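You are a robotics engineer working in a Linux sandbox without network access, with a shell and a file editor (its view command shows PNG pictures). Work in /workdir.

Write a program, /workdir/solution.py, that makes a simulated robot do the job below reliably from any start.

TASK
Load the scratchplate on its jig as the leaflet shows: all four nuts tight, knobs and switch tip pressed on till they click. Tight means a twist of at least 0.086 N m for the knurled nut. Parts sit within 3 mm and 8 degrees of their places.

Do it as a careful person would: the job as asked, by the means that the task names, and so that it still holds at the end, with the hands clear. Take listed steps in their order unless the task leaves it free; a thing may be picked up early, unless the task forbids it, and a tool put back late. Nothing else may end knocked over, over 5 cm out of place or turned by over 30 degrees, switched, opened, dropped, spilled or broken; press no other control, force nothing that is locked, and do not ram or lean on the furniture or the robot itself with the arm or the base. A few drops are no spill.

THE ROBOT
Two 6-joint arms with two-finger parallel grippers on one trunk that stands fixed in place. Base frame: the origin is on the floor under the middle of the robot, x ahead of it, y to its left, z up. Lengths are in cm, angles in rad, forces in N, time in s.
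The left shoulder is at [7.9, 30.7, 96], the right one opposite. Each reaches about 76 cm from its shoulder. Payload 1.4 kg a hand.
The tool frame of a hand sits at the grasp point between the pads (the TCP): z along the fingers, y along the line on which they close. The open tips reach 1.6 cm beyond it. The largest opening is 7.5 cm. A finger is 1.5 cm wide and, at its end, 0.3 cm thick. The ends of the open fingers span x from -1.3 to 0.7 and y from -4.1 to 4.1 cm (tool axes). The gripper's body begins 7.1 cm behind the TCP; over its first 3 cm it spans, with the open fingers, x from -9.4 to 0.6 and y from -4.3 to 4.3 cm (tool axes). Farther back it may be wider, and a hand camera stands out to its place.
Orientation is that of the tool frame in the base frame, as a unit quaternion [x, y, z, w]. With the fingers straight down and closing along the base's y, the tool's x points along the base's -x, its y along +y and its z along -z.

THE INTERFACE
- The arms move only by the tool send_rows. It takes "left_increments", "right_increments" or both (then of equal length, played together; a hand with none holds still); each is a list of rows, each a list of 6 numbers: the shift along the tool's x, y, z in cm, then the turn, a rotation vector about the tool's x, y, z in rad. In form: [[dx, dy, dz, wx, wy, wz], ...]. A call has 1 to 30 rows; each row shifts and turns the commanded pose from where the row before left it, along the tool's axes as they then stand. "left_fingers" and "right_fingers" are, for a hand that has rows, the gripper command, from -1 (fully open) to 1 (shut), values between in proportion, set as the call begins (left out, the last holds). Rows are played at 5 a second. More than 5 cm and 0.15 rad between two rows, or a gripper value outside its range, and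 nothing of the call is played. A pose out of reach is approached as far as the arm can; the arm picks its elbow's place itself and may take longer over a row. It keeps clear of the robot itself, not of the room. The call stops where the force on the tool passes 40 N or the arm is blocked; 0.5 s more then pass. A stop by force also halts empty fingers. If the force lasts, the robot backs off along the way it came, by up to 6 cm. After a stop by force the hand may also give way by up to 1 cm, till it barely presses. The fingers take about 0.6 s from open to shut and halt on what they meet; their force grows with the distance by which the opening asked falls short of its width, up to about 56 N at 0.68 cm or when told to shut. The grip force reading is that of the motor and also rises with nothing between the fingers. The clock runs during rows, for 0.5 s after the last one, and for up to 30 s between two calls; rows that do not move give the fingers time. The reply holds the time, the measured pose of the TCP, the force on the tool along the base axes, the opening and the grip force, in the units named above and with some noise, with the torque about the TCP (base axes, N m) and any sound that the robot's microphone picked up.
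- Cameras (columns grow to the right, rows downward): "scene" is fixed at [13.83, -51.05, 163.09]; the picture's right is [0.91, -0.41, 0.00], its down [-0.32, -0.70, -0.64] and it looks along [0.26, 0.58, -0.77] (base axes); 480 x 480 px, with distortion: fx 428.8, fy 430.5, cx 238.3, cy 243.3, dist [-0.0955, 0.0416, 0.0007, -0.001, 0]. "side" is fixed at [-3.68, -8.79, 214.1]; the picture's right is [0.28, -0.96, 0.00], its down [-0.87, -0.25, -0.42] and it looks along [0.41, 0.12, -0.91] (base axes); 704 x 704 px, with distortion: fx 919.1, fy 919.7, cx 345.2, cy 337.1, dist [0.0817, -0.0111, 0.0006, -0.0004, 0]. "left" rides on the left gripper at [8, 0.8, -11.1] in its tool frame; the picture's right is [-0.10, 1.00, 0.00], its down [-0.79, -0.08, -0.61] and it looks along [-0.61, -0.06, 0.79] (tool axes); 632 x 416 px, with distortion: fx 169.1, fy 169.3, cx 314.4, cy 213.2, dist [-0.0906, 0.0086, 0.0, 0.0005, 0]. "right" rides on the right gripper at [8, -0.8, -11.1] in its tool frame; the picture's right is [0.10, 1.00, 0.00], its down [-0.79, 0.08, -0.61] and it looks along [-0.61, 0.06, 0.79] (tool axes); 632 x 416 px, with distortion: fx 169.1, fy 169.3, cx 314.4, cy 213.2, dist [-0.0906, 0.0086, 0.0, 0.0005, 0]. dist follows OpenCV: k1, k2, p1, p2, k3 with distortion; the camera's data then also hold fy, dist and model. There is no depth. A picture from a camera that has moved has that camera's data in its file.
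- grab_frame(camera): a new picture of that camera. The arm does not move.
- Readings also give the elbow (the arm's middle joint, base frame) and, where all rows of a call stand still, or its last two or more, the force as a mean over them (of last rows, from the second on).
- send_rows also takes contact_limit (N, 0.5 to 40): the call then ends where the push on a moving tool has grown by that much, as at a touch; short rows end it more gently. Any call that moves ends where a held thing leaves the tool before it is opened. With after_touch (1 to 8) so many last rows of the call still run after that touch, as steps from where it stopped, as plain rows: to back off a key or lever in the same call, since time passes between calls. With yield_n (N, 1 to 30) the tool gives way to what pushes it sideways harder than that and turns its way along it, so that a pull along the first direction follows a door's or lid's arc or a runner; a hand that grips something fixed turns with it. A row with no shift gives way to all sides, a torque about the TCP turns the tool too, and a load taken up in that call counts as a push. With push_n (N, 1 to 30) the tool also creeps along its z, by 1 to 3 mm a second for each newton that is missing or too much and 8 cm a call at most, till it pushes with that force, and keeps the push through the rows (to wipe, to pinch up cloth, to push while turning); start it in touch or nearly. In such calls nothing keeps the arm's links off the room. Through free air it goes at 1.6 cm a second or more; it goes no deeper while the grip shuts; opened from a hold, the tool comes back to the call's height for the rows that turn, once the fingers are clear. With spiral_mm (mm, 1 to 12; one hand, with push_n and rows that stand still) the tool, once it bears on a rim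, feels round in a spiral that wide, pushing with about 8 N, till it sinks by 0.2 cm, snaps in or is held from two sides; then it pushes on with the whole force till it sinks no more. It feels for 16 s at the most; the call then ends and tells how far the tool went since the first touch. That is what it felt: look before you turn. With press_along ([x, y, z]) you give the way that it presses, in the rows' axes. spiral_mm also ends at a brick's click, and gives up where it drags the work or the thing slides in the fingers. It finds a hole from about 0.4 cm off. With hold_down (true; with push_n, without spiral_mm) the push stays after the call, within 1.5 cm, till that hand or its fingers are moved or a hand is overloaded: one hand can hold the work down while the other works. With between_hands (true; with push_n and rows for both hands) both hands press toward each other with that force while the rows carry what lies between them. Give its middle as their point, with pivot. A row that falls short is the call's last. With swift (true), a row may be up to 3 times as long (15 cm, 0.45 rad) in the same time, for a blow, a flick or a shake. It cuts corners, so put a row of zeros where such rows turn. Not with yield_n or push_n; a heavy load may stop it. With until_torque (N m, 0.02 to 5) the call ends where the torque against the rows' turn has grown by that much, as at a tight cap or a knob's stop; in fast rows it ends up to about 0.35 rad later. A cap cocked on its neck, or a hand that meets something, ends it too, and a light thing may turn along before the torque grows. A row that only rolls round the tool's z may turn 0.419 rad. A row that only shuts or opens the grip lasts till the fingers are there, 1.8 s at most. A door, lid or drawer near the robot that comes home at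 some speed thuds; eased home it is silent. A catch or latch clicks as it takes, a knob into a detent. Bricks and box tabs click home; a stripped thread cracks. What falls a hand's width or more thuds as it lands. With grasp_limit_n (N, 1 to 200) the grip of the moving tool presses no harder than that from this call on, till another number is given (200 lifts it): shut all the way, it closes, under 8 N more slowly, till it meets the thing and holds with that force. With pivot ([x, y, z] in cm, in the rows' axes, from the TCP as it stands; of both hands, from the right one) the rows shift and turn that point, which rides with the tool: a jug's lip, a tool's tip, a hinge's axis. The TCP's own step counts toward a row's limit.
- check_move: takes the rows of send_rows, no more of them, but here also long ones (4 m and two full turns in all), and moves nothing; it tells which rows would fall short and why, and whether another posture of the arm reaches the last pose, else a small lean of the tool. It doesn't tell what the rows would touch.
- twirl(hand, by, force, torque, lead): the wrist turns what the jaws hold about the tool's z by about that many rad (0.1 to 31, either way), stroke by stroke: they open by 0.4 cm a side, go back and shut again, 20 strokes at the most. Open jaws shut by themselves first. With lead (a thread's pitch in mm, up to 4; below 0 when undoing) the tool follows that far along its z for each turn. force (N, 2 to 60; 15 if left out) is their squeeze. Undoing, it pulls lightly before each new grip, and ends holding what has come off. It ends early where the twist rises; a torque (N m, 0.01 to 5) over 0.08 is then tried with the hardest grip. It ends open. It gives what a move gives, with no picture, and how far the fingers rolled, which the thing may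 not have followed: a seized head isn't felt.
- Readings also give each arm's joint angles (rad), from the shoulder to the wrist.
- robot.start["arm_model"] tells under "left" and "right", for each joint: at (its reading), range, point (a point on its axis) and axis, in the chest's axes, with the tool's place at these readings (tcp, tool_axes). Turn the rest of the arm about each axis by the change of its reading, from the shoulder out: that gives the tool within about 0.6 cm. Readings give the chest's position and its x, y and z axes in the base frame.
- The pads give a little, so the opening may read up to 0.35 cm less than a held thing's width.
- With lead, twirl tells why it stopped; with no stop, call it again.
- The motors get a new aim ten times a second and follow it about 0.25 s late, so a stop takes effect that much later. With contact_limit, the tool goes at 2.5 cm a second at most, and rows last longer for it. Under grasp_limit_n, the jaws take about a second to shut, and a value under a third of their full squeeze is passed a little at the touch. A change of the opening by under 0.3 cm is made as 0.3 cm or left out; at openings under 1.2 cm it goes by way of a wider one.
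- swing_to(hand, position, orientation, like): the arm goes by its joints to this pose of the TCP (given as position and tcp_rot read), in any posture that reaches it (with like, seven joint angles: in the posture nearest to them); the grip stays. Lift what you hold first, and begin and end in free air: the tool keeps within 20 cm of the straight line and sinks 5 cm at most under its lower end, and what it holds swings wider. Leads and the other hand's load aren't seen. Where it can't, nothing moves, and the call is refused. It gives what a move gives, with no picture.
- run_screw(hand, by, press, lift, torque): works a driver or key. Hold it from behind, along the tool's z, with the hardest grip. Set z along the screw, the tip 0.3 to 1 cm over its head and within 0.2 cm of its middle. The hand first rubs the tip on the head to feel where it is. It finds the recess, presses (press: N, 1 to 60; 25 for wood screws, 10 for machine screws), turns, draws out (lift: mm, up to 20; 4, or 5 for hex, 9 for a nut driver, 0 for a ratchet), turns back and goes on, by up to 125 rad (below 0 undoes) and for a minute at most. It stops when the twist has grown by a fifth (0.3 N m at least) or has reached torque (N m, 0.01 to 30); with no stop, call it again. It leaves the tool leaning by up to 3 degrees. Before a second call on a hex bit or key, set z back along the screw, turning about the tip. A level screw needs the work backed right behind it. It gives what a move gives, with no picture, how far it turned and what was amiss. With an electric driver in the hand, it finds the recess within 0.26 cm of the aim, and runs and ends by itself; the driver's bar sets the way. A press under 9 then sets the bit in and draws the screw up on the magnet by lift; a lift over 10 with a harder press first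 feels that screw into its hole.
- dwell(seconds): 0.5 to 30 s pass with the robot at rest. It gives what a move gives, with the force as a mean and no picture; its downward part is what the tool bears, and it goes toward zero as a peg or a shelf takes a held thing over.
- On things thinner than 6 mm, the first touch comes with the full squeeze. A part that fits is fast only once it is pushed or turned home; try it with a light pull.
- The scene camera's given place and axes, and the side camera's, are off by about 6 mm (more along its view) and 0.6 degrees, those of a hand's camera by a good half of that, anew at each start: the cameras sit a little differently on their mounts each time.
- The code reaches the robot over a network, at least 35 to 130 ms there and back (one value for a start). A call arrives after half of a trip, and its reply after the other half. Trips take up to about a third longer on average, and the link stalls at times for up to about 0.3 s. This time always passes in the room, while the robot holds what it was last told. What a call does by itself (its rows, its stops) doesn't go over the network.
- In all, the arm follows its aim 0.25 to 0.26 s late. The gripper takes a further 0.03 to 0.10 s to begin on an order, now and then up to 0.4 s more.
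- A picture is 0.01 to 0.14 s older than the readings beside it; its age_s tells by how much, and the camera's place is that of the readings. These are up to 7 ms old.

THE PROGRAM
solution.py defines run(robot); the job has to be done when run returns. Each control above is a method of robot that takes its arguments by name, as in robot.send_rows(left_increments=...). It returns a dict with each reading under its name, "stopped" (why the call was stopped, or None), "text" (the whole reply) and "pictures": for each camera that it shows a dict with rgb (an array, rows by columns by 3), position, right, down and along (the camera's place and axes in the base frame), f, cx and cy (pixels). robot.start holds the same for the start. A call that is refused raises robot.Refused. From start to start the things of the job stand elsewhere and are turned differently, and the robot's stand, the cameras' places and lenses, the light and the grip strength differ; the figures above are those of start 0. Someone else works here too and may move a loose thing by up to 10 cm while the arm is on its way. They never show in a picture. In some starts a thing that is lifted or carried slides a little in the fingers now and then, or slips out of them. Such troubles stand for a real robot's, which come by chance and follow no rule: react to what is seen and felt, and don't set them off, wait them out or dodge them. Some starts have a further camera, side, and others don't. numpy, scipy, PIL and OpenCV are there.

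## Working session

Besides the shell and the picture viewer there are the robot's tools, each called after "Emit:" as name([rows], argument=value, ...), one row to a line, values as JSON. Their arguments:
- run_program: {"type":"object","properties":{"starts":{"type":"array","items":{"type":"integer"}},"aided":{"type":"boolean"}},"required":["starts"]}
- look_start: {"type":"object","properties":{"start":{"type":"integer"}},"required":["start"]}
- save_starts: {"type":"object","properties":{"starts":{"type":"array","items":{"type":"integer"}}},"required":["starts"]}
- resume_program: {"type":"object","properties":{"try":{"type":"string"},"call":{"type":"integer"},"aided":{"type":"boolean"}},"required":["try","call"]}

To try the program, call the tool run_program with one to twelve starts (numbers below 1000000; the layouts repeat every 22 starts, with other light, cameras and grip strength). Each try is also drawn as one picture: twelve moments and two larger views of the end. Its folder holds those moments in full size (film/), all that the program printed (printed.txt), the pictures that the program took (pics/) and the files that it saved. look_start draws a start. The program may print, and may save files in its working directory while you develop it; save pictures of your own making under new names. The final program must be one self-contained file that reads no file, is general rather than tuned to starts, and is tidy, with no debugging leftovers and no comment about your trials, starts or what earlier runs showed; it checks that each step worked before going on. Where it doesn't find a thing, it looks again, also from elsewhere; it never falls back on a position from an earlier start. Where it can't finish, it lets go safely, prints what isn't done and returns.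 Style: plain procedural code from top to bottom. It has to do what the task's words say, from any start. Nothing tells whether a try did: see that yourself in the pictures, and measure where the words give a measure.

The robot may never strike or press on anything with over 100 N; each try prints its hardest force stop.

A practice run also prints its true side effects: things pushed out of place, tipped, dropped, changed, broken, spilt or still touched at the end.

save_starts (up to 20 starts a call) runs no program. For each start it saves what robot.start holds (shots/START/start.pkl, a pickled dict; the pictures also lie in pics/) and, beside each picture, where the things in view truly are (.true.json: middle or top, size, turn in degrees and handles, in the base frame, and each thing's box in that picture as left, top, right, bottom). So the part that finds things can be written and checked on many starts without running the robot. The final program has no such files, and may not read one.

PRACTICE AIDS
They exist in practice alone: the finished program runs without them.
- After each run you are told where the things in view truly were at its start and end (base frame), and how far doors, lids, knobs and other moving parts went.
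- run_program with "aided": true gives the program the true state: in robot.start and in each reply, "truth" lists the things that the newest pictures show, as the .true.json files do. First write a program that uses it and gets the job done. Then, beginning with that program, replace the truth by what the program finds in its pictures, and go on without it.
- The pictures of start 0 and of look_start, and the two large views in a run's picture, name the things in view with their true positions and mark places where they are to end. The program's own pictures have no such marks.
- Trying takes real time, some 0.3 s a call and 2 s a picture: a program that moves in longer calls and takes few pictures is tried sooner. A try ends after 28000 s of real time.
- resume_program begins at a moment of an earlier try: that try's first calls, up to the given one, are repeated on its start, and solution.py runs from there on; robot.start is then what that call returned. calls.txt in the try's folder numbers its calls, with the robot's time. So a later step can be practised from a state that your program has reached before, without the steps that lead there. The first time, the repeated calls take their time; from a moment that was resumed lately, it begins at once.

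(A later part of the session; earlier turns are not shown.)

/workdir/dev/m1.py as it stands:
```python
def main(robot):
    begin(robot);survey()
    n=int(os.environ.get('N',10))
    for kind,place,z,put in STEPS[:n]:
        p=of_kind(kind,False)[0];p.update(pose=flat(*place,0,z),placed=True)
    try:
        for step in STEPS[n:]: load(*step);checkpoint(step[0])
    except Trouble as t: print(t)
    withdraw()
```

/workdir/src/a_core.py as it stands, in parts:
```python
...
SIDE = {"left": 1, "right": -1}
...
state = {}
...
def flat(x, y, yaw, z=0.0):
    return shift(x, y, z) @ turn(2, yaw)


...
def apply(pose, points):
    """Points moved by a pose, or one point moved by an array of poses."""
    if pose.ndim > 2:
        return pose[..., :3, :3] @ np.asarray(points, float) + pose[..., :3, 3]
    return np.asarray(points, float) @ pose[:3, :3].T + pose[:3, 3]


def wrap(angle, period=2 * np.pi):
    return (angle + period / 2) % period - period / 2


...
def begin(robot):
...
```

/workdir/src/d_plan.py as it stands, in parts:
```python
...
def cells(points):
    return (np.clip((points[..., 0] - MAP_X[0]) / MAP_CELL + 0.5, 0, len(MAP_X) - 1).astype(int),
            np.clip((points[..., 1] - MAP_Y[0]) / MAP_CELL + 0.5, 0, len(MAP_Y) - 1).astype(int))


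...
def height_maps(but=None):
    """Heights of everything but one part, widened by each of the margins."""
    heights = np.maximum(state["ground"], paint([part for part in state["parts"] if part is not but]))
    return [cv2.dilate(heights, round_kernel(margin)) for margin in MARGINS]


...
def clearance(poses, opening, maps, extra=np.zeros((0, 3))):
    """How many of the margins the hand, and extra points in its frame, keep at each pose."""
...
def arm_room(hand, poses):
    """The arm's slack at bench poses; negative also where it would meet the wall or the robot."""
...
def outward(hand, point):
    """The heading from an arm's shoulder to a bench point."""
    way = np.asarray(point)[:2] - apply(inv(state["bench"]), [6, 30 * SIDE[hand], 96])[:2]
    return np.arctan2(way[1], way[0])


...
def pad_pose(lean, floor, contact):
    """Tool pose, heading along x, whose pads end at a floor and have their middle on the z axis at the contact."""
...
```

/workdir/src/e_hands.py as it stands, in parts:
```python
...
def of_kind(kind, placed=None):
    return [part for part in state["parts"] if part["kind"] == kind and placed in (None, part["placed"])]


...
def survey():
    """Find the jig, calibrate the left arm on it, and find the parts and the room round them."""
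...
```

```bash
cd /workdir; cat src/b_see.py; cat dev/off.py dev/tipm.sh
```

```text
# ---------------------------------------------------------------- pictures

EDGE_BLEED = 0.2


def project(view, points):
    """Pixels of points given in the camera's frame."""
    k1, k2, p1, p2 = view["dist"][:4]
    depth = np.maximum(points[..., 2], 1e-3)
    x, y = points[..., 0] / depth, points[..., 1] / depth
    r2 = np.minimum(x * x + y * y, 12)
    gain = 1 + k1 * r2 + k2 * r2 * r2
    return np.stack([(x * gain + 2 * p1 * x * y + p2 * (r2 + 2 * x * x)) * view["f"] + view["cx"],
                     (y * gain + p1 * (r2 + 2 * y * y) + 2 * p2 * x * y) * view["fy"] + view["cy"]], -1)


def pixels(view, points):
    """Pixels of bench points."""
    return project(view, apply(inv(view["pose"]), points))


def in_frame(view, spots, border=4):
    height, width = view["rgb"].shape[:2]
    return ((spots[..., 0] > border) & (spots[..., 0] < width - 1 - border)
            & (spots[..., 1] > border) & (spots[..., 1] < height - 1 - border))


def sample(image, spots, method=cv2.INTER_CUBIC):
    grid = np.clip(spots, -1e4, 1e4).astype(np.float32).reshape(len(spots), -1, 2)
    values = cv2.remap(image, grid, None, method, borderMode=cv2.BORDER_REPLICATE)
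    return values.reshape(spots.shape[:-1] + image.shape[2:])


def make_view(picture):
    view = {key: picture[key] for key in ("rgb", "f", "cx", "cy")}
    view["fy"] = picture.get("fy", picture["f"])
    view["dist"] = np.array(picture.get("dist", np.zeros(5)), float)
    view["soft"] = cv2.GaussianBlur(picture["rgb"].astype(np.float32), (0, 0), 0.7)
    u, _, v = np.linalg.svd(np.array([picture["right"], picture["down"], picture["along"]]).T)
    view["given"] = shift(picture["position"])
    view["given"][:3, :3] = u @ v
    view["pose"] = inv(state["bench"]) @ view["given"]
    view["hidden"] = np.zeros(picture["rgb"].shape[:2], np.uint8)
    return view


def find_edges(image, spots, normals, span):
    """The steepest fall of brightness along each normal: its place and its steepness."""
    steps = np.arange(-span - 1, span + 1.01, 0.5)
    profile = sample(image, spots[:, None] + steps[None, :, None] * normals[:, None])
    fall, steps = profile[:, :-2] - profile[:, 2:], steps[1:-1]
    best = np.clip(np.argmax(fall * np.exp(-0.3 * (steps / span) ** 2), 1), 1, len(steps) - 2)
    before, peak, after = (fall[np.arange(len(best)), best + k] for k in (-1, 0, 1))
    offset = steps[best] + 0.5 * np.clip(0.5 * (before - after) / np.minimum(before - 2 * peak + after, -1e-6), -1, 1)
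    return spots + offset[:, None] * normals, np.where(abs(offset) < span, peak, 0)


def edge_normals(view, pose, points, along, outward):
    """Pixels of edge points and the picture's normals there, pointing the outward way."""
    spots = project(view, apply(pose, points))
    tangent = project(view, apply(pose, points + 0.01 * along)) - spots
    normals = tangent[:, ::-1] * [1, -1] / (np.linalg.norm(tangent, axis=1, keepdims=True) + 1e-12)
    side = ((project(view, apply(pose, points + 0.01 * outward)) - spots) * normals).sum(1)
    return spots, normals * np.sign(side)[:, None]


# ------------------------------------------------------------- own fingers

FINGER_EDGES = [((-0.49, 0.0, 1.57), (-1.88, 0.0, -0.03), 8, (0, -1, 0)),
                ((-1.88, 0.0, -0.03), (-5.13, 0.24, -3.59), 6, (0, -1, 0)),
                ((0.64, 0.28, 1.6), (0.64, 0.76, -1.16), 8, (0, 1, 0)),
                ((0.64, 0.76, -1.16), (0.66, 2.28, -4.84), 16, (0, 1, 0)),
                ((0.6, 0.0, 1.58), (-0.49, 0.0, 1.57), 2, (0, -1, 0)),
                ((0.6, 0.1, 1.59), (0.63, 0.18, 1.59), 1, (0, 0, 1))]
FINGER_BLOCKS = [[(0.62, 0, 1.6), (0.62, 0.28, 1.6), (-0.5, 0, 1.6), (0.64, 0.76, -1.16), (0.64, 0, -1.16),
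                  (-2.9, 0.07, -1.16)],
                 [(0.64, 0.76, -1.16), (0.64, 0, -1.16), (-2.9, 0.07, -1.16), (0.66, 2.3, -4.84),
                  (0.66, 2.6, -6.7), (-7.5, 0.3, -6.0), (-7.5, 2.6, -7.0)]]
BODY_BLOCKS = [[(x, y, z) for x, z in ((0.7, -6.6), (-9.4, -7), (0.9, -10.4)) for y in (-4.9, 4.9)],
               [(x, y, z) for x in (-7.5, -1.0) for y in (-3.0, 3.0) for z in (-10, -15)]]


def on_finger(points, side, opening):
    return np.asarray(points, float) * [1, side, 1] + [0, side * opening / 2, 0]


def fit_mount(hand, view, opening):
    """Refine where the camera sits on the hand from the outline of the empty fingers."""
    arm = state[hand]
    points, along, outward = [], [], []
    for side in (1, -1):
        for start, end, count, way in FINGER_EDGES:
            start, end = on_finger([start, end], side, opening)
            for share in (np.arange(count) + 0.8) / (count + 0.6):
                points.append(start + share * (end - start))
                along.append(end - start)
                outward.append(np.multiply(way, [1, side, 1]))
    points, along, outward = np.array(points), np.array(along), np.array(outward)
    grey = view["soft"].mean(2)
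    spread = np.array([0.25, 0.25, 0.35, 0.004, 0.004, 0.004])
    offset = to_six(inv(CAMERA_MOUNT[hand]) @ arm["mount"])
    for span in (3, 2) if len(arm["finger_edges"]) > 2 else (10, 7, 5, 3, 2):
        spots, normals = edge_normals(view, inv(arm["mount"]), points, along, outward)
        found, steep = find_edges(-grey, spots, normals, span)
        good = (steep > 5) & (sample(grey, found - 1.6 * normals) < 80)
        edges = arm["finger_edges"] + [(points[good], found[good], normals[good])]
        known, seen, ways = (np.vstack(column) for column in zip(*edges))

        def misses(six):
            spots = project(view, apply(inv(CAMERA_MOUNT[hand] @ to_pose(six)), known))
            return ((spots - seen) * ways).sum(1) - EDGE_BLEED

        for _ in range(3):
            miss, slope = jacobian(misses, offset)
            weight = 4 / (1 + (miss / max(0.3, span / 5)) ** 2) / np.sqrt(len(edges))
            offset = offset - np.linalg.solve(slope.T @ (weight[:, None] * slope) + np.diag(spread ** -2),
                                              slope.T @ (weight * miss) + offset / spread ** 2)
        arm["mount"] = CAMERA_MOUNT[hand] @ to_pose(offset)
    arm["finger_edges"] = edges


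def hand_mask(hand, view, opening):
    """Pixels that the hand itself covers."""
    mask = np.zeros(view["rgb"].shape[:2], np.uint8)
    blocks = [on_finger(block, side, opening) for block in FINGER_BLOCKS for side in (1, -1)] + BODY_BLOCKS
    for block in blocks:
        spots = project(view, apply(inv(state[hand]["mount"]), block))
        cv2.fillConvexPoly(mask, cv2.convexHull(np.round(spots * 16).astype(np.int32)), 1, shift=4)
    return cv2.dilate(mask, np.ones((3, 3), np.uint8))


# ----------------------------------------------------------------- the jig

SLOTS = [(2.5, 7.6), (2.5, 2.0), (2.5, -3.6)]
STUDS = [(-4.8, 4.8), (-4.8, 0.0), (-4.8, -4.8), (-3.6, -9.5)]


def oblong(length, width, radius=0.0, middle=(0, 0), count=5):
    """Outline of a rectangle with round corners, anticlockwise."""
    outline = []
    for k, (sx, sy) in enumerate(((1, 1), (-1, 1), (-1, -1), (1, -1))):
        for angle in (k + np.linspace(0, 1, count if radius else 1)) * np.pi / 2:
            point = (sx * (length / 2 - radius) + radius * np.cos(angle), sy * (width / 2 - radius) + radius * np.sin(angle))
            if not outline or min(norm(np.subtract(point, outline[i])) for i in (0, -1)) > 1e-6:
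                outline.append(point)
    return np.array(outline) + middle


def disc(diameter, middle=(0, 0), count=24):
    angles = np.arange(count) * 2 * np.pi / count
    return np.c_[np.cos(angles), np.sin(angles)] * diameter / 2 + middle


def pot_pocket(middle):
    angles = np.linspace(-1.78, 1.78, 15)
    return np.vstack([np.c_[np.cos(angles), np.sin(angles)] * 1.235, [(-1.945, 0.845), (-1.945, -0.845)]]) + middle


JIG_OUTLINE = oblong(18.0, 26.6, 0.86)
POCKETS = ([oblong(8.44, 2.49, 1.245, slot, 7) for slot in SLOTS]
           + [oblong(1.7, 1.9, 0, STUDS[0]), pot_pocket(STUDS[1]), pot_pocket(STUDS[2]), oblong(2.48, 1.99, 0, STUDS[3])])


def edge_points(outline, height, spacing, sign=1):
    """Points, tangents and outward normals along an anticlockwise outline."""
    rows = []
    for start, end in zip(outline, np.roll(outline, -1, 0)):
        length = norm(end - start)
        dx, dy = (end - start) / length
        count = max(1, int(round(length / spacing)))
        for share in (np.arange(count) + 0.75) / (count + 0.5):
            rows.append([[*(start + share * (end - start)), height], [dx, dy, 0], [sign * dy, -sign * dx, 0]])
    return np.array(rows)


JIG_EDGES = np.vstack([edge_points(JIG_OUTLINE, JIG_TOP, 0.55)]
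                      + [edge_points(pocket, JIG_TOP, 0.45, -1) for pocket in POCKETS])


def track_jig(view, pose, spans, spread, edges=JIG_EDGES):
    """Camera pose from the jig's edges: the pose, its information matrix, the edges that agree and that show."""
    points, along, outward = edges.transpose(1, 0, 2)
    red, warmth = view["soft"][..., 0].copy(), view["soft"][..., 0] - view["soft"][..., 2]
    hidden = cv2.dilate(view["hidden"], np.ones((5, 5), np.uint8))
    offset = np.zeros(6)
    for span in spans:
        into = inv(pose @ to_pose(offset))
        spots, normals = edge_normals(view, into, points, along, outward)
        found, steep = find_edges(red, spots, normals, span)
        inside = sample(red, found - 2 * normals)
        usable = (apply(into, points)[:, 2] > 1) & in_frame(view, spots) & (sample(hidden, spots, cv2.INTER_NEAREST) == 0)
        good = usable & (steep > 6) & (sample(warmth, found - 2 * normals) > 0.27 * inside)
        if good.sum() < 25:
            return pose, np.zeros((6, 6)), 0, int(usable.sum())

        def misses(six):
            spots = project(view, apply(inv(pose @ to_pose(six)), points[good]))
            return ((spots - found[good]) * normals[good]).sum(1) + EDGE_BLEED

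        for _ in range(3):
            miss, slope = jacobian(misses, offset)
            weight = 4 / (1 + (miss / max(0.3, span / 6)) ** 2)
            information = slope.T @ (weight[:, None] * slope)
            offset = offset - np.linalg.solve(information + np.diag(spread ** -2),
                                              slope.T @ (weight * miss) + offset / spread ** 2)
    return pose @ to_pose(offset), information, int((abs(miss) < 0.7).sum()), int(usable.sum())


def catch_jig(view, pose, edges=JIG_EDGES):
    """Like track_jig, but from a camera pose that may be several degrees off."""
    points, _, outward = edges.transpose(1, 0, 2)
    soft = cv2.GaussianBlur(view["soft"], (0, 0), 1.4)
    woodiness = np.clip(soft[..., 0] - soft[..., 2], 0, None) * soft[..., 0]
    sides = np.stack([apply(inv(pose), points + k * outward) for k in (-0.5, 0.5)])
    scores = []
    for a in np.linspace(-0.16, 0.16, 19):
        for b in np.linspace(-0.16, 0.16, 19):
            for c in (-0.08, 0.0, 0.08):
                values = sample(woodiness, project(view, apply(to_pose([0, 0, 0, a, b, c]), sides)), cv2.INTER_LINEAR)
                scores.append(((values[0] - values[1]).sum(), (a, b, c)))
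    spread = np.array([3, 3, 3, 0.2, 0.2, 0.2])
    fits = [track_jig(view, pose @ inv(to_pose([0, 0, 0, *angles])), (12, 8, 6, 4, 3, 2, 2), spread, edges)
            for _, angles in sorted(scores, reverse=True)[:4]]
    return max(fits, key=lambda fit: fit[2])


def look(hand, steady=True):
    """A picture of a hand's camera, with its bench pose and that of the tool. steady: the hand touches nothing."""
    arm = state[hand]
    if arm["hurried"]:
        state["reply"], arm["hurried"] = state["robot"].dwell(seconds=0.5), False
    view = make_view(state["robot"].grab_frame(camera=hand)["pictures"][hand])
    view["hand"], view["opening"] = hand, reading(hand, "gripper_width")
    if arm["held"] is None and view["opening"] > 4.5 and len(arm["finger_edges"]) < 10:
        fit_mount(hand, view, view["opening"])
    view["mount"], view["hidden"] = arm["mount"], hand_mask(hand, view, view["opening"])
    view["read"] = view["given"] @ inv(CAMERA_MOUNT[hand])
    view["read"][:3, 3] = reading(hand, "position")
    arm["drift"] = np.eye(4)
    view["pose"] = true_pose(hand, view["read"]) @ arm["mount"]
    locate(view, steady)
    return view


def locate(view, steady):
    """Correct a view's pose by the jig, where that shows, and teach the arm from it."""
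    hand, arm = view["hand"], state[view["hand"]]
    carry(hand, view["pose"] @ inv(arm["mount"]))
    shown = np.ones(len(JIG_EDGES), bool)
    for planes in solids(state["parts"]):
        shown &= ~behind(JIG_EDGES[:, 0], view["pose"][:3, 3], planes, -0.15)
    if len(arm["sights"]) < 3:
        pose, information, agreeing, usable = catch_jig(view, view["pose"], JIG_EDGES[shown])
    else:
        spread = np.array([0.1, 0.1, 0.08, 0.004, 0.004, 0.004]) * max(1, 20 / len(arm["sights"]))
        pose, information, agreeing, usable = track_jig(view, view["pose"], (5, 3, 2, 2), spread, JIG_EDGES[shown])
    view["fixed"], view["agree"] = agreeing > max(40 if arm["sights"] else 90, 0.65 * usable), (agreeing, usable)
    if view["fixed"]:
        view["pose"] = pose
        if steady:
            cover = inv(information + np.eye(6)) + np.diag(np.array([0.05, 0.05, 0.05, 0.0015, 0.0015, 0.0015]) ** 2)
            arm["sights"].append((view["read"], pose, np.linalg.cholesky(inv(cover)).T))
            calibrate(hand)
        arm["drift"] = inv(true_pose(hand, view["read"])) @ pose @ inv(arm["mount"])
    view["tool"] = view["pose"] @ inv(arm["mount"])
    carry(hand, view["tool"])


def from_above(view, height, xs, ys):
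    """The picture laid out on a level plane, rows along x, and where it is valid."""
    grid = np.stack([*np.meshgrid(xs, ys, indexing="ij"), np.full((len(xs), len(ys)), height)], -1)
    points = apply(inv(view["pose"]), grid)
    spots = project(view, points)
    valid = (points[..., 2] > 1) & in_frame(view, spots, 1) & (sample(view["hidden"], spots, cv2.INTER_NEAREST) == 0)
    return sample(view["soft"], spots, cv2.INTER_LINEAR), valid


def jig_guesses(view):
    """Scored places (x, y, yaw) where the view shows something like the jig."""
    cell = 0.5
    xs, ys = np.arange(5, 105, cell), np.arange(-70, 90, cell)
    image, valid = from_above(view, JIG_TOP, xs, ys)
    wood = ((image[..., 0] > 1.45 * image[..., 2]) & (image[..., 0] > 1.03 * image[..., 1])
            & (image[..., 1] > 0.68 * image[..., 0]) & (image[..., 0] > 100))
    evidence = np.where(valid, np.where(wood, 1.0, -1.0), 0).astype(np.float32)
    guesses = []
    for yaw in np.arange(-np.pi, np.pi, rad(6)):
        stencil = np.zeros((81, 81), np.float32)
        for outlines, value in (([oblong(22, 30.6, 2)], -1.2), ([JIG_OUTLINE], 1), (POCKETS, -3)):
            for outline in outlines:
                spots = outline @ turn(2, yaw)[:2, :2].T / cell + 40
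                cv2.fillConvexPoly(stencil, np.round(spots[:, ::-1] * 16).astype(np.int32), value, shift=4)
        scores = cv2.filter2D(evidence, -1, stencil - 0.15 * (stencil > 0), borderType=cv2.BORDER_CONSTANT)
        i, j = np.unravel_index(np.argmax(scores), scores.shape)
        guesses.append((float(scores[i, j]), xs[i], ys[j], yaw))
    return sorted(guesses, reverse=True)[:2]


def set_bench(pose):
    aims = {hand: read_pose(hand, state[hand]["aim"]) for hand in SIDE}
    state["bench"] = pose
    for hand in SIDE:
        state[hand]["aim"] = true_pose(hand, aims[hand])


def find_jig():
    """Set the bench frame: guess from all cameras, confirm with the left hand's."""
    robot, level = state["robot"], shift(0, 0, BENCH_HEIGHT)
    fixed = [name for name in robot.start["pictures"] if name not in SIDE]
    for corner, heading in (((40, 26, 19), 0.0), ((34, 20, 20), -0.35), ((32, 28, 20), 0.45), ((46, 18, 20), -0.2)):
        set_bench(level)
        move("left", hand_pose(corner, heading, 0.35), rest=3)
        views = [make_view(robot.grab_frame(camera=name)["pictures"][name]) for name in fixed]
        view = make_view(robot.grab_frame(camera="left")["pictures"]["left"])
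        fit_mount("left", view, reading("left", "gripper_width"))
        view["hidden"] = hand_mask("left", view, reading("left", "gripper_width"))
        for _, x, y, yaw in sorted(sum((jig_guesses(one) for one in views + [view]), []), reverse=True):
            bench = level @ flat(x, y, yaw)
            pose, _, agreeing, usable = catch_jig(view, inv(bench) @ view["given"])
            if agreeing > max(150, 0.55 * usable):
                for one in views:
                    seen, _, count, _ = track_jig(one, inv(bench) @ one["given"], (4, 3, 2, 2),
                                                  np.array([1, 1, 1, 0.03, 0.03, 0.05]))
                    if count > 200:
                        found = one["given"] @ inv(seen)
                        bench = level @ flat(found[0, 3], found[1, 3], yaw_of(found))
                set_bench(bench)
                return
    raise Trouble("the jig was not found")
import sys,pickle,glob,os,json
_src=''.join(open(f).read() for f in sorted(glob.glob('/workdir/src/[a-y]_*.py')))
exec(compile(_src,'SRC','exec'))
np.set_printoptions(precision=3,suppress=True,linewidth=200)
def views(run):
    V=pickle.load(open(f'/workdir/runs/{run}/views.pkl','rb'))
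    for v in V: v['soft']=cv2.GaussianBlur(v['rgb'].astype(np.float32),(0,0),0.7)
    return V
def load_state(run):
    state.clear(); state.update(pickle.load(open(f'/workdir/runs/{run}/state.pkl','rb')))
def sheet(ims,n,path='/workdir/v/a.png'):
    H=max(i.shape[0] for i in ims);W=max(i.shape[1] for i in ims)
    ims=[np.pad(i,((0,H-i.shape[0]),(0,W-i.shape[1]),(0,0))) for i in ims]
    while len(ims)%n: ims.append(np.zeros_like(ims[0]))
    cv2.imwrite(path,np.clip(np.vstack([np.hstack(ims[i:i+n]) for i in range(0,len(ims),n)]),0,255)[:,:,::-1].astype(np.uint8))
def zoom(v,p,size=6,N=300,gain=1.0,lines=()):
    """virtual pinhole, upright, aimed at bench point p; size cm across"""
    c=v['pose'][:3,3];p=np.array(p,float);z=(p-c)/norm(p-c);x=np.cross(z,[0,0,1.]);x/=norm(x);y=np.cross(z,x)
    g=(np.arange(N)-N/2+.5)*size/N
    P=p+g[None,:,None]*x+g[:,None,None]*y
    im=np.clip(sample(v['rgb'].astype('f4'),pixels(v,P))*gain,0,255).astype(np.uint8).copy()
    for L,col in lines:
        d=np.asarray(L,float)-c;k=norm(p-c)/(d@z);uv=np.c_[d@x*k,d@y*k]*N/size+N/2-.5
        cv2.polylines(im,[np.round(uv*16).astype(np.int32)],True,col,1,cv2.LINE_AA,4)
    return im
def label(im,t):
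    cv2.putText(im,str(t),(3,14),0,0.45,(255,255,0),1,cv2.LINE_AA);return im
def old_views(run):
    V=views(run)
    for v in V: v['pose']=shift(0,0,0.2)@v['pose']
    return V
def top(v,z,x0,x1,y0,y1,s,gain=1.):
    im,ok=from_above(v,z,np.arange(x1,x0,-1/s),np.arange(y1,y0,-1/s)); return np.clip(im*ok[...,None]*gain,0,255).astype('u1')
def grid(im,x1,y1,s,step):
    im=im.copy()
    for x in np.arange(np.floor(x1/step)*step,x1-im.shape[0]/s,-step):
        r=int(round((x1-x)*s)); im[r:r+1,::4]=255; cv2.putText(im,'%g'%x,(0,r-1),0,0.35,(255,255,0),1)
    for y in np.arange(np.floor(y1/step)*step,y1-im.shape[1]/s,-step):
        c=int(round((y1-y)*s)); im[::4,c:c+1]=255; cv2.putText(im,'%g'%y,(c+1,10),0,0.35,(255,255,0),1)
    return im
def zoom_fit(v,shape,pose,size=6,N=300,gain=1.3,others=(),at=None):
    rows=shown_edges(v,shape,pose,others)
    p=apply(pose,[0,0,0 if isinstance(shape,np.ndarray) else max(s['top'] for s in shape)/2]) if at is None else np.array(at,float)
    im=zoom(v,p,size,N,gain)
    c=v['pose'][:3,3];z=(p-c)/norm(p-c);x=np.cross(z,[0,0,1.]);x/=norm(x);y=np.cross(z,x)
    d=apply(pose,rows[:,0])-c;k=norm(p-c)/(d@z);uv=np.c_[d@x*k,d@y*k]*N/size+N/2-.5
    for q in uv: cv2.circle(im,tuple(np.round(q*16).astype(int)),14,(255,0,255),-1,cv2.LINE_AA,4)
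    return im
YAW0={'pickup':90,'cap':90,'switch':90,'pot':90,'jack':90,'nut':0,'knob':0}
NAME={'coil':'pickup','pickup cap':'cap','switch':'switch','potent':'pot','jack':'jack','nut':'nut','knob':'knob','plate':'plate'}
def truths(v,run=None):
    out=[]
    T=v['truth'] if run is None else [t for w in run for t in (w['truth'] or [])]
    for t in {tuple(t['centre']):t for t in T}.values():
        k=[b for a,b in NAME.items() if a in t['name']][0]
        out.append((k,inv(v['bench'])@flat(t['centre'][0],t['centre'][1],rad(t['yaw']+90),t['foot_top_z'][0])))
    return out
def show(v,k=1,extra=()):
    im=cv2.resize(v['rgb'],None,fx=k,fy=k,interpolation=cv2.INTER_CUBIC).copy()
    cs,_=cv2.findContours(cv2.resize(v['hidden'],None,fx=k,fy=k),cv2.RETR_LIST,cv2.CHAIN_APPROX_NONE);cv2.drawContours(im,cs,-1,(0,255,255),1)
    for pts,col in [(JIG_EDGES[:,0],(255,0,255))]+list(extra):
        for q in pixels(v,pts)[apply(inv(v['pose']),pts)[:,2]>1]: cv2.circle(im,tuple(np.round(((q+.5)*k-.5)*16).astype(int)),10,col,-1,cv2.LINE_AA,4)
    return im
def plot(series,W=420,H=300,title=''):
    """series: list of (x,y)"""
    im=np.full((H,W,3),30,np.uint8);X=np.concatenate([np.ravel(s[0]) for s in series]);Y=np.concatenate([np.ravel(s[1]) for s in series])
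    x0,x1,y0,y1=X.min(),X.max()+1e-9,Y.min(),Y.max()+1e-9
    f=lambda x,y:np.c_[10+(np.asarray(x)-x0)/(x1-x0)*(W-20),H-10-(np.asarray(y)-y0)/(y1-y0)*(H-40)]
    for L in (([x0,x1],[0,0]),([0,0],[y0,y1])): cv2.polylines(im,[f(*L).astype(np.int32)],False,(90,90,90))
    for s,c in zip(series,[(255,80,80),(80,255,80),(100,150,255),(255,255,0),(255,0,255),(0,255,255)]*5):
        P=f(s[0],s[1]);cv2.polylines(im,[(P*16).astype(np.int32)],False,c,1,cv2.LINE_AA,4)
        for p in P: cv2.circle(im,tuple((p*16).astype(int)),24,c,-1,cv2.LINE_AA,4)
    return label(im,'%s x %.3g..%.3g y %.3g..%.3g'%(title,x0,x1,y0,y1))
f(){ N=15 V=1 python3 dev/mock.py dev/m1.py "$@" 2>&1 | grep  "==\|plan\|pick\|way\|could\|BLOCK\|rror\|calls" | grep -v "pick knob" | uniq | cut -c1-100 | tr '\n' ';' | sed 's/==/\n==/g; s/  */ /g;s/plan //g'; }
f "$@" > /tmp/o1 & FLIP=1 f "$@" > /tmp/o2; wait; cat /tmp/o1 /tmp/o2 | cut -c1-330
```

```bash
cd /workdir; cat dev/mock.py dev/m1.py; cat dev/mock_extra.py | head -40
```

```text
# logic test without physics or pictures: python3 dev/mock.py dev/eN.py run [run...]
exec(open('/workdir/dev/off.py').read())
import time,traceback,copy
K={**pickle.load(open('dev/known0.pkl','rb')),**pickle.load(open('dev/known1.pkl','rb'))}
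VERB=os.environ.get('V')
def note(*w):
    if VERB or str(w[0]).isupper(): print('   ',*[round(x,2) if isinstance(x,float) else x for x in w])
class Mock:
    class Refused(Exception): pass
    def __init__(s,start):
        s.start=start;s.r=dict(start);s.P={};s.n=0
        for h in SIDE:
            P=shift(start[h+'_position']);P[:3,:3]=Rotation.from_quat(start[h+'_tcp_rot']).as_matrix();s.P[h]=P
    def send_rows(s,**k):
        s.n+=1;s.r=dict(s.r,stopped=None,text='')
        for h in SIDE:
            for row in k.get(h+'_increments',[]):
                f=3 if k.get('swift') else 1;assert norm(row[:3])<=5*f and (norm(row[3:])<=0.15*f or norm(row[3:5])<1e-6),row
                s.P[h]=s.P[h]@to_pose(row);s.r['time_s']+=0.2
            if h+'_fingers' in k:
                w=(1-k[h+'_fingers'])*3.75;s.r[h+'_gripper_width']=w if w>0.01 else state.get('mock_width',0)
            s.r[h+'_position']=s.P[h][:3,3].copy();s.r[h+'_tcp_rot']=Rotation.from_matrix(s.P[h][:3,:3]).as_quat()
        s.r['time_s']+=0.7;return s.r
    def dwell(s,seconds): return s.r
def look(hand,steady=True):
    t=where(hand);carry(hand,t);state['pics']=state.get('pics',0)+1;state[hand]['sights']=[0]*9
    return dict(tool=t,agree=0,fixed=True,hand=hand,pose=t@CAMERA_MOUNT[hand])
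def pin_down(views,kind,pose,*a,**k): return pose,0.8,0.8
def fit_pose(views,shape,pose,*a,**k): return pose,0.9
def search_pose(views,shape,poses,*a,**k): return poses[len(poses)//2],0.9
def find_jig(): move('left',hand_pose((40,26,19),0,0.35));set_bench(BENCH)
def add_missing(*a,**k): state['parts']=copy.deepcopy(K[RUN]);return True
_mr=map_room
def map_room(v): _mr([v for v in views(RUN) if v['hand']=='left'])
_pick=pick
def pick(part,plan): state['mock_width']=plan['width']-0.1;return _pick(part,plan)
exec(open(sys.argv[1]).read())
if os.path.exists('dev/mock_extra.py'): exec(open('dev/mock_extra.py').read())
for n in sys.argv[2:]:
    RUN='008_start'+n;BENCH=views(RUN)[0]['bench'];st=pickle.load(open('shots/%d/start.pkl'%(int(n)%22),'rb'));r=Mock(st);t=time.time()
    print('==',n,BENCH[:2,3].round())
    try: main(r)
    except Exception: print(traceback.format_exc()[-600:])
    print('   calls',r.n,'pics',state.get('pics'),'robot %.0fs cpu %.0fs'%(r.r['time_s'],time.time()-t))
def main(robot):
    begin(robot);survey()
    n=int(os.environ.get('N',10))
    for kind,place,z,put in STEPS[:n]:
        p=of_kind(kind,False)[0];p.update(pose=flat(*place,0,z),placed=True)
    try:
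        for step in STEPS[n:]: load(*step);checkpoint(step[0])
    except Trouble as t: print(t)
    withdraw()
def tr(p): return None
def checkpoint(w=''): print('  ',w,'%.0f'%state['reply']['time_s'],end='')
def fit_tip(v,p): return p,0.1
def end_darkness(v,p): return (0.0,1) if v['pose'][:3,3]@p[:3,2]>p[:3,3]@p[:3,2] else (1.2,-1)
_it=inspect_tip
def inspect_tip(t):
    if os.environ.get('FLIP') and not state.get('flipped'): state['flipped']=1;t['pose']=t['pose']@shift(0,0,1.56)@turn(0,np.pi)
    _it(t)
def fit_plate(v,p,piv):
    return (p if state['left']['held'] or state['right']['held'] or not state.setdefault('nrub',0) else shift(0,0,3.6)),0.7
_rub=rub
def rub(*a): state['nrub']=1;return _rub(*a)
_sw=swing
def swing(hand,*a,**k):
    state['mock_width']=1.5;x=_sw(hand,*a,**k)
    if 'until_torque' in k: state['reply']['stopped']='torque'
    return x
_gl=glide
def glide(hand,poses,depths=0.0,shake=0.8):
    x=_gl(hand,poses,0.0*np.array(depths),shake)
    if np.max(depths)>1: state['heard'].append('snap')
    return x
def add_missing(*a,**k):
    state['parts']=copy.deepcopy(K[RUN])
    for p in state['parts']:
        p['views']=[]
        if p['kind']=='nut': p['pose'][2,3]=1.32
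        if p['kind']=='tip': p['pose'][2,3]=0.42
    return True
if 'main' not in globals(): main=run
```

```bash
cd /workdir; cat > dev/p1.py <<'EOF'
def main(robot):
    begin(robot);survey()
    n=15
    for kind,place,z,put in STEPS[:n]:
        p=of_kind(kind,False)[0];p.update(pose=flat(*place,0,z),placed=True)
    part=of_kind('tip')[0]
    kind, pose, maps = part["kind"], part["pose"], height_maps(part)
    print(apply(pose,(0,0,.78)),pose[:3,2],state['wall'])
    mid=apply(pose,(0,0,.78));ax=np.arctan2(pose[1,2],pose[0,2])
    for hand in SIDE:
      for h in (ax,ax+np.pi):
        leans=np.arange(-0.6,0.95,0.15)
        P=np.array([flat(*mid[:2],h)@pad_pose(l,0.06,0.42) for l in leans])
        print(hand,round(wrap(h-outward(hand,mid)),2),arm_room(hand,P).round(2),clearance(P,1.9,maps),clearance(P,1.44,maps))
    im=np.clip(maps[0]*40,0,255).astype('u1');im=cv2.cvtColor(im,cv2.COLOR_GRAY2BGR);c=cells(mid);cv2.circle(im,(int(c[1]),int(c[0])),5,(0,0,255),-1)
    cv2.imwrite('v/map%s.png'%RUN[-2:],im[::-1,::-1])
EOF
python3 dev/mock.py dev/p1.py 23 28
```

```text
== 23 [65. 23.]
[-10.455 -37.305   0.42 ] [0.337 0.941 0.   ] 20.799999999994856
left 1.97 [-0.65 -0.68 -0.71 -0.76 -0.82 -0.89 -0.96 -1.05 -1.14 -1.24 -1.35] [3 3 3 3 3 3 0 0 0 0 0] [3 3 3 3 3 3 0 0 0 0 0]
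left -1.17 [-1.33 -1.24 -1.16 -1.07 -0.99 -0.91 -0.84 -0.77 -0.71 -0.66 -0.62] [0 0 0 3 3 3 3 3 3 3 0] [0 0 0 3 3 3 3 3 3 3 0]
right 0.92 [-0.77 -0.66 -0.54 -0.42 -0.3   0.26  0.53  0.72  0.88  0.81  0.67] [3 3 3 3 3 3 0 0 0 0 0] [3 3 3 3 3 3 0 0 0 0 0]
right -2.22 [-0.03 -0.03 -0.05 -0.08 -0.12 -0.17 -0.23 -0.39 -0.52 -0.65 -0.78] [0 0 0 3 3 3 3 3 3 3 0] [0 0 0 3 3 3 3 3 3 3 0]
   calls 14 pics 13 robot 32s cpu 1s
== 28 [65. 23.]
[ -4.368 -16.485   0.42 ] [-0.234  0.972  0.   ] 20.89999999999485
left 2.22 [-0.07 -0.07 -0.08 -0.35 -0.45 -0.56 -0.68 -0.8  -0.93 -1.06 -1.18] [0 0 0 0 0 3 3 3 3 3 0] [0 0 0 0 0 3 3 3 3 3 0]
left -0.92 [-1.18 -1.07 -0.95 -0.83 -0.71 -0.6  -0.48 -0.37 -0.1   0.3   0.51] [3 3 3 3 3 3 3 3 0 0 0] [3 3 3 3 3 3 3 3 0 0 0]
right 1.23 [-1.28 -1.2  -1.11 -1.03 -0.96 -0.9  -0.83 -0.78 -0.73 -0.69 -0.65] [0 0 0 0 0 3 3 3 3 3 0] [0 0 0 0 0 3 3 3 3 3 0]
right -1.92 [-0.68 -0.7  -0.73 -0.77 -0.82 -0.87 -0.94 -1.02 -1.1  -1.19 -1.29] [3 3 3 3 3 3 3 3 0 0 0] [3 3 3 3 3 3 3 3 0 0 0]
   calls 14 pics 13 robot 34s cpu 1s
```

View /workdir/v/map23.png

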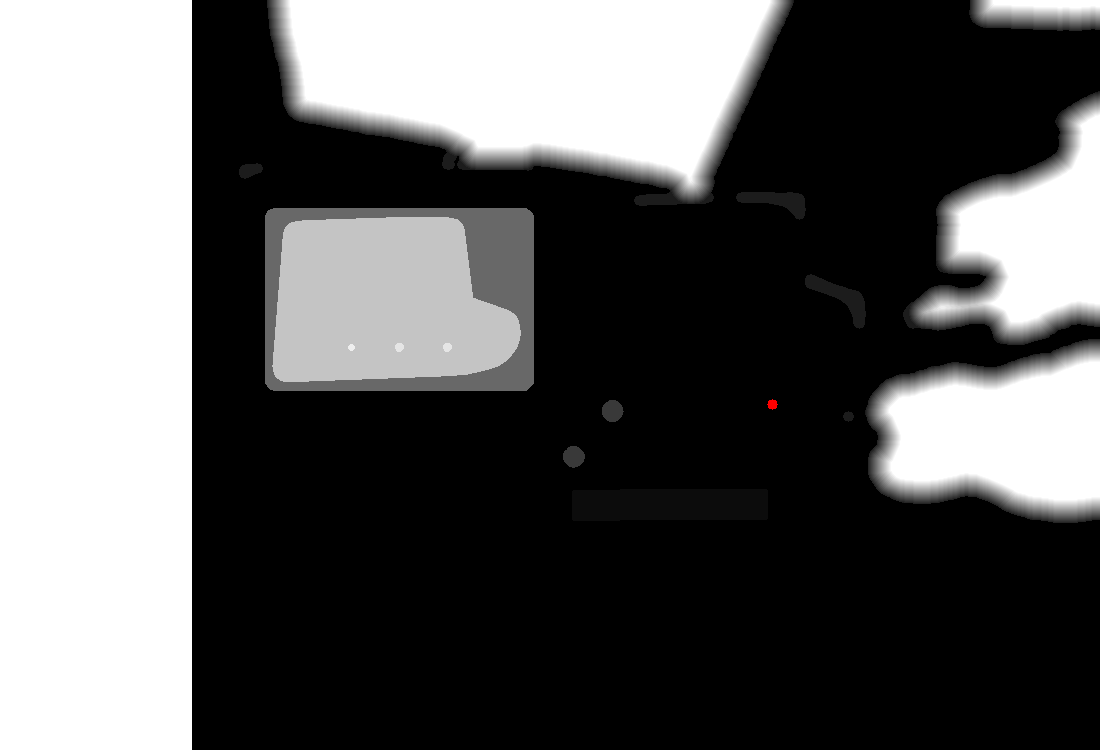

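```bash
cd /workdir; ls shots | head -30; ls shots/1 shots/1/pics 2>/dev/null; ls runs/008_start23 | head
```

```text
0
1
10
11
12
13
14
15
16
17
18
19
2
20
21
3
4
5
6
7
8
9
shots/1:
pics
start.pkl

shots/1/pics:
000_left.json
000_left.png
000_left.true.json
000_right.json
000_right.png
000_right.true.json
000_scene.json
000_scene.png
000_scene.true.json
000_side.json
000_side.png
000_side.true.json
calls.txt
film
film.png
out.txt
pics
printed.txt
solution.py
state.pkl
views.pkl
```

```bash
cd /workdir; python3 -c "
import cv2,numpy as np
ims=[cv2.imread(f'shots/{k}/pics/000_side.png') for k in (1,6)]
ims=[i for i in ims if i is not None]
cv2.imwrite('v/a.png',np.hstack(ims))"
```

```text
(no output)
```

View /workdir/v/a.png

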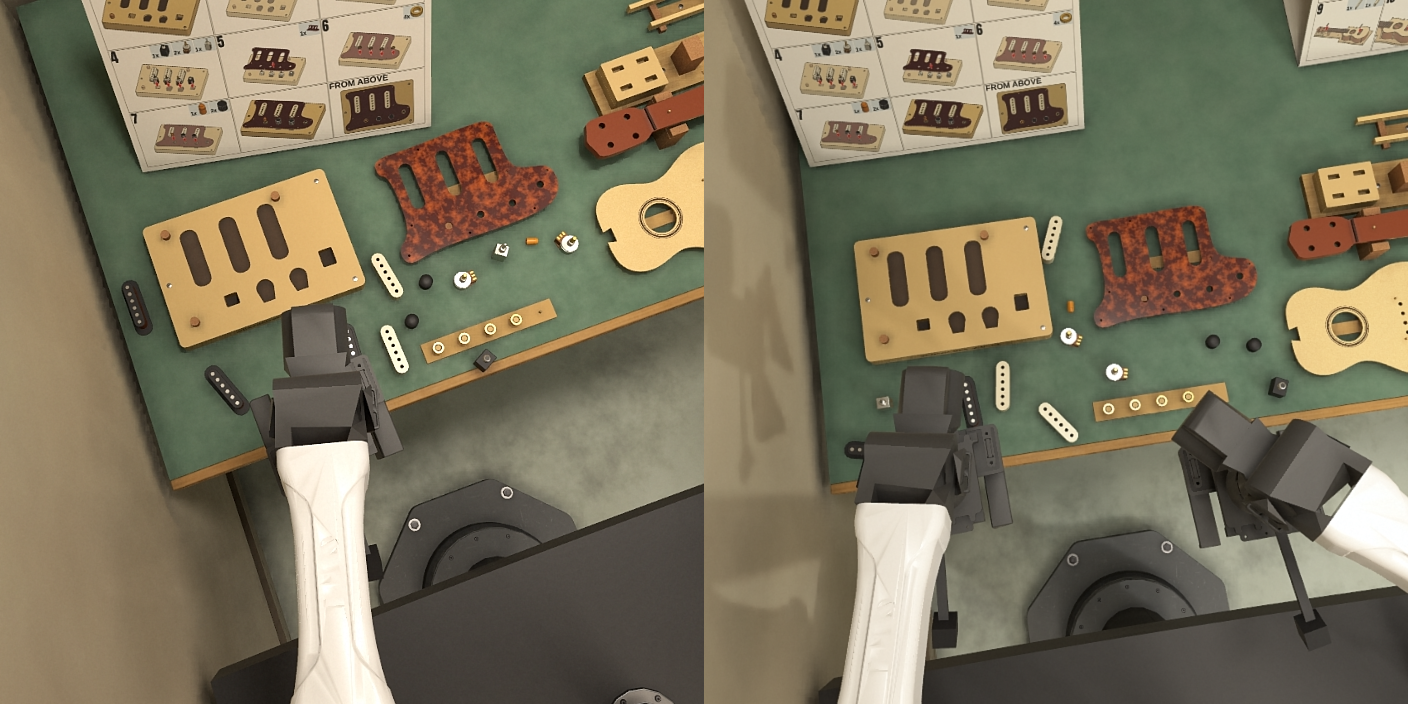

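```bash
cd /workdir; f(){ python3 dev/mock.py dev/empty.py "$@" 2>&1; }; (f 23 24 26 27 28 30 > /tmp/o1 &  f 31 32 33 35 36 43 > /tmp/o2; wait); cat /tmp/o1 /tmp/o2 | sed 's/  */ /g' | cut -c1-420
```

```text
== 23 [65. 23.]
 pickup 58 pickup 81 pickup 104 cap 130 cap 159 cap 186 pot 214 pot 284 jack 310 switch 338 plate 410 nut 486 nut 563 nut 641 nut 719Stopped because no way was found to stand the tip up. Not done: tip, knob, knob.
 calls 271 pics 136 robot 746s cpu 31s
== 24 [64. 23.]
 pickup 56 pickup 103 pickup 160 cap 191 cap 219 cap 249 pot 302 pot 326 jack 357 switch 385 plate 467 nut 542 nut 622 nut 697 nut 772 tip 850 knob 881 knob 912The scratchplate is loaded.
 calls 333 pics 167 robot 916s cpu 40s
== 26 [65. 23.]
 pickup 57 pickup 81 pickup 106 cap 136 cap 171 cap 202 pot 226 pot 251 jack 281 switch 312 plate 393 nut 472 nut 549 nut 625 nut 701 tip 798 knob 830Stopped because no way was found to take the knob. Not done: knob.
 calls 299 pics 151 robot 834s cpu 31s
== 27 [60. 23.]
 pickup 55 pickup 84 pickup 114 cap 139 cap 168 cap 196 pot 227 pot 274 jack 298 switch 326 plate 371 nut 448 nut 526 nut 604 nut 683 tip 829 knob 860 knob 892The scratchplate is loaded.
 calls 317 pics 163 robot 895s cpu 41s
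== 28 [65. 23.]
 pickup 56 pickup 86 pickup 111 cap 139 cap 166Stopped because no way was found to take the cap. Not done: cap, pot, pot, jack, switch, plate, nut, nut, nut, nut, tip, knob, knob.
 calls 65 pics 45 robot 170s cpu 8s
== 30 [50. 28.]
 pickup 57 pickup 84 pickup 115 cap 143 cap 170 cap 201 pot 223 pot 246 jack 272 switch 298 plate 343 nut 423 nut 502 nut 582 nut 659 tip 775 knob 814 knob 848The scratchplate is loaded.
 calls 306 pics 156 robot 853s cpu 36s
== 31 [65. 27.]
 pickup 60 pickup 84 pickup 115 cap 143 cap 172 cap 222 pot 243 pot 291 jack 318 switch 352 plate 433 nut 508 nut 585 nut 660 nut 732 tip 836 knob 866 knob 898The scratchplate is loaded.
 calls 330 pics 168 robot 902s cpu 57s
== 32 [54. 29.]
 pickup 55 pickup 78 pickup 101 cap 131 cap 159 cap 189 pot 214 pot 243 jack 270 switch 297 plate 342 nut 418 nut 496 nut 572 nut 647 tip 765 knob 801 knob 837The scratchplate is loaded.
 calls 303 pics 156 robot 842s cpu 40s
== 33 [65. 23.]
 pickup 55 pickup 79 pickup 103 cap 133 cap 162 cap 189 pot 213 pot 281 jack 308 switch 335 plate 408 nut 485 nut 562 nut 639 nut 712 tip 787 knob 819 knob 850The scratchplate is loaded.
 calls 314 pics 161 robot 854s cpu 30s
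== 35 [64. 22.]
 pickup 55 pickup 79 pickup 110 cap 139 cap 170 cap 229 pot 255 pot 304 jack 375 switch 402 plate 475 nut 550 nut 625 nut 701 nut 773 tip 901 knob 933 knob 964The scratchplate is loaded.
 calls 349 pics 172 robot 968s cpu 42s
== 36 [55. 23.]
 pickup 57 pickup 87 pickup 113 cap 138 cap 165 cap 191 pot 216 pot 247 jack 281 switch 310 plate 355 nut 431 nut 508 nut 584 nut 660 tip 743 knob 777 knob 811The scratchplate is loaded.
 calls 294 pics 151 robot 815s cpu 35s
== 43 [59. 23.]
 pickup 55 pickup 78 pickup 105 cap 133 cap 161 cap 193 pot 261 pot 313 jack 340 switch 369 plate 413 nut 490 nut 567 nut 645 nut 723 tip 811 knob 843 knob 876The scratchplate is loaded.
 calls 318 pics 161 robot 880s cpu 43s
```

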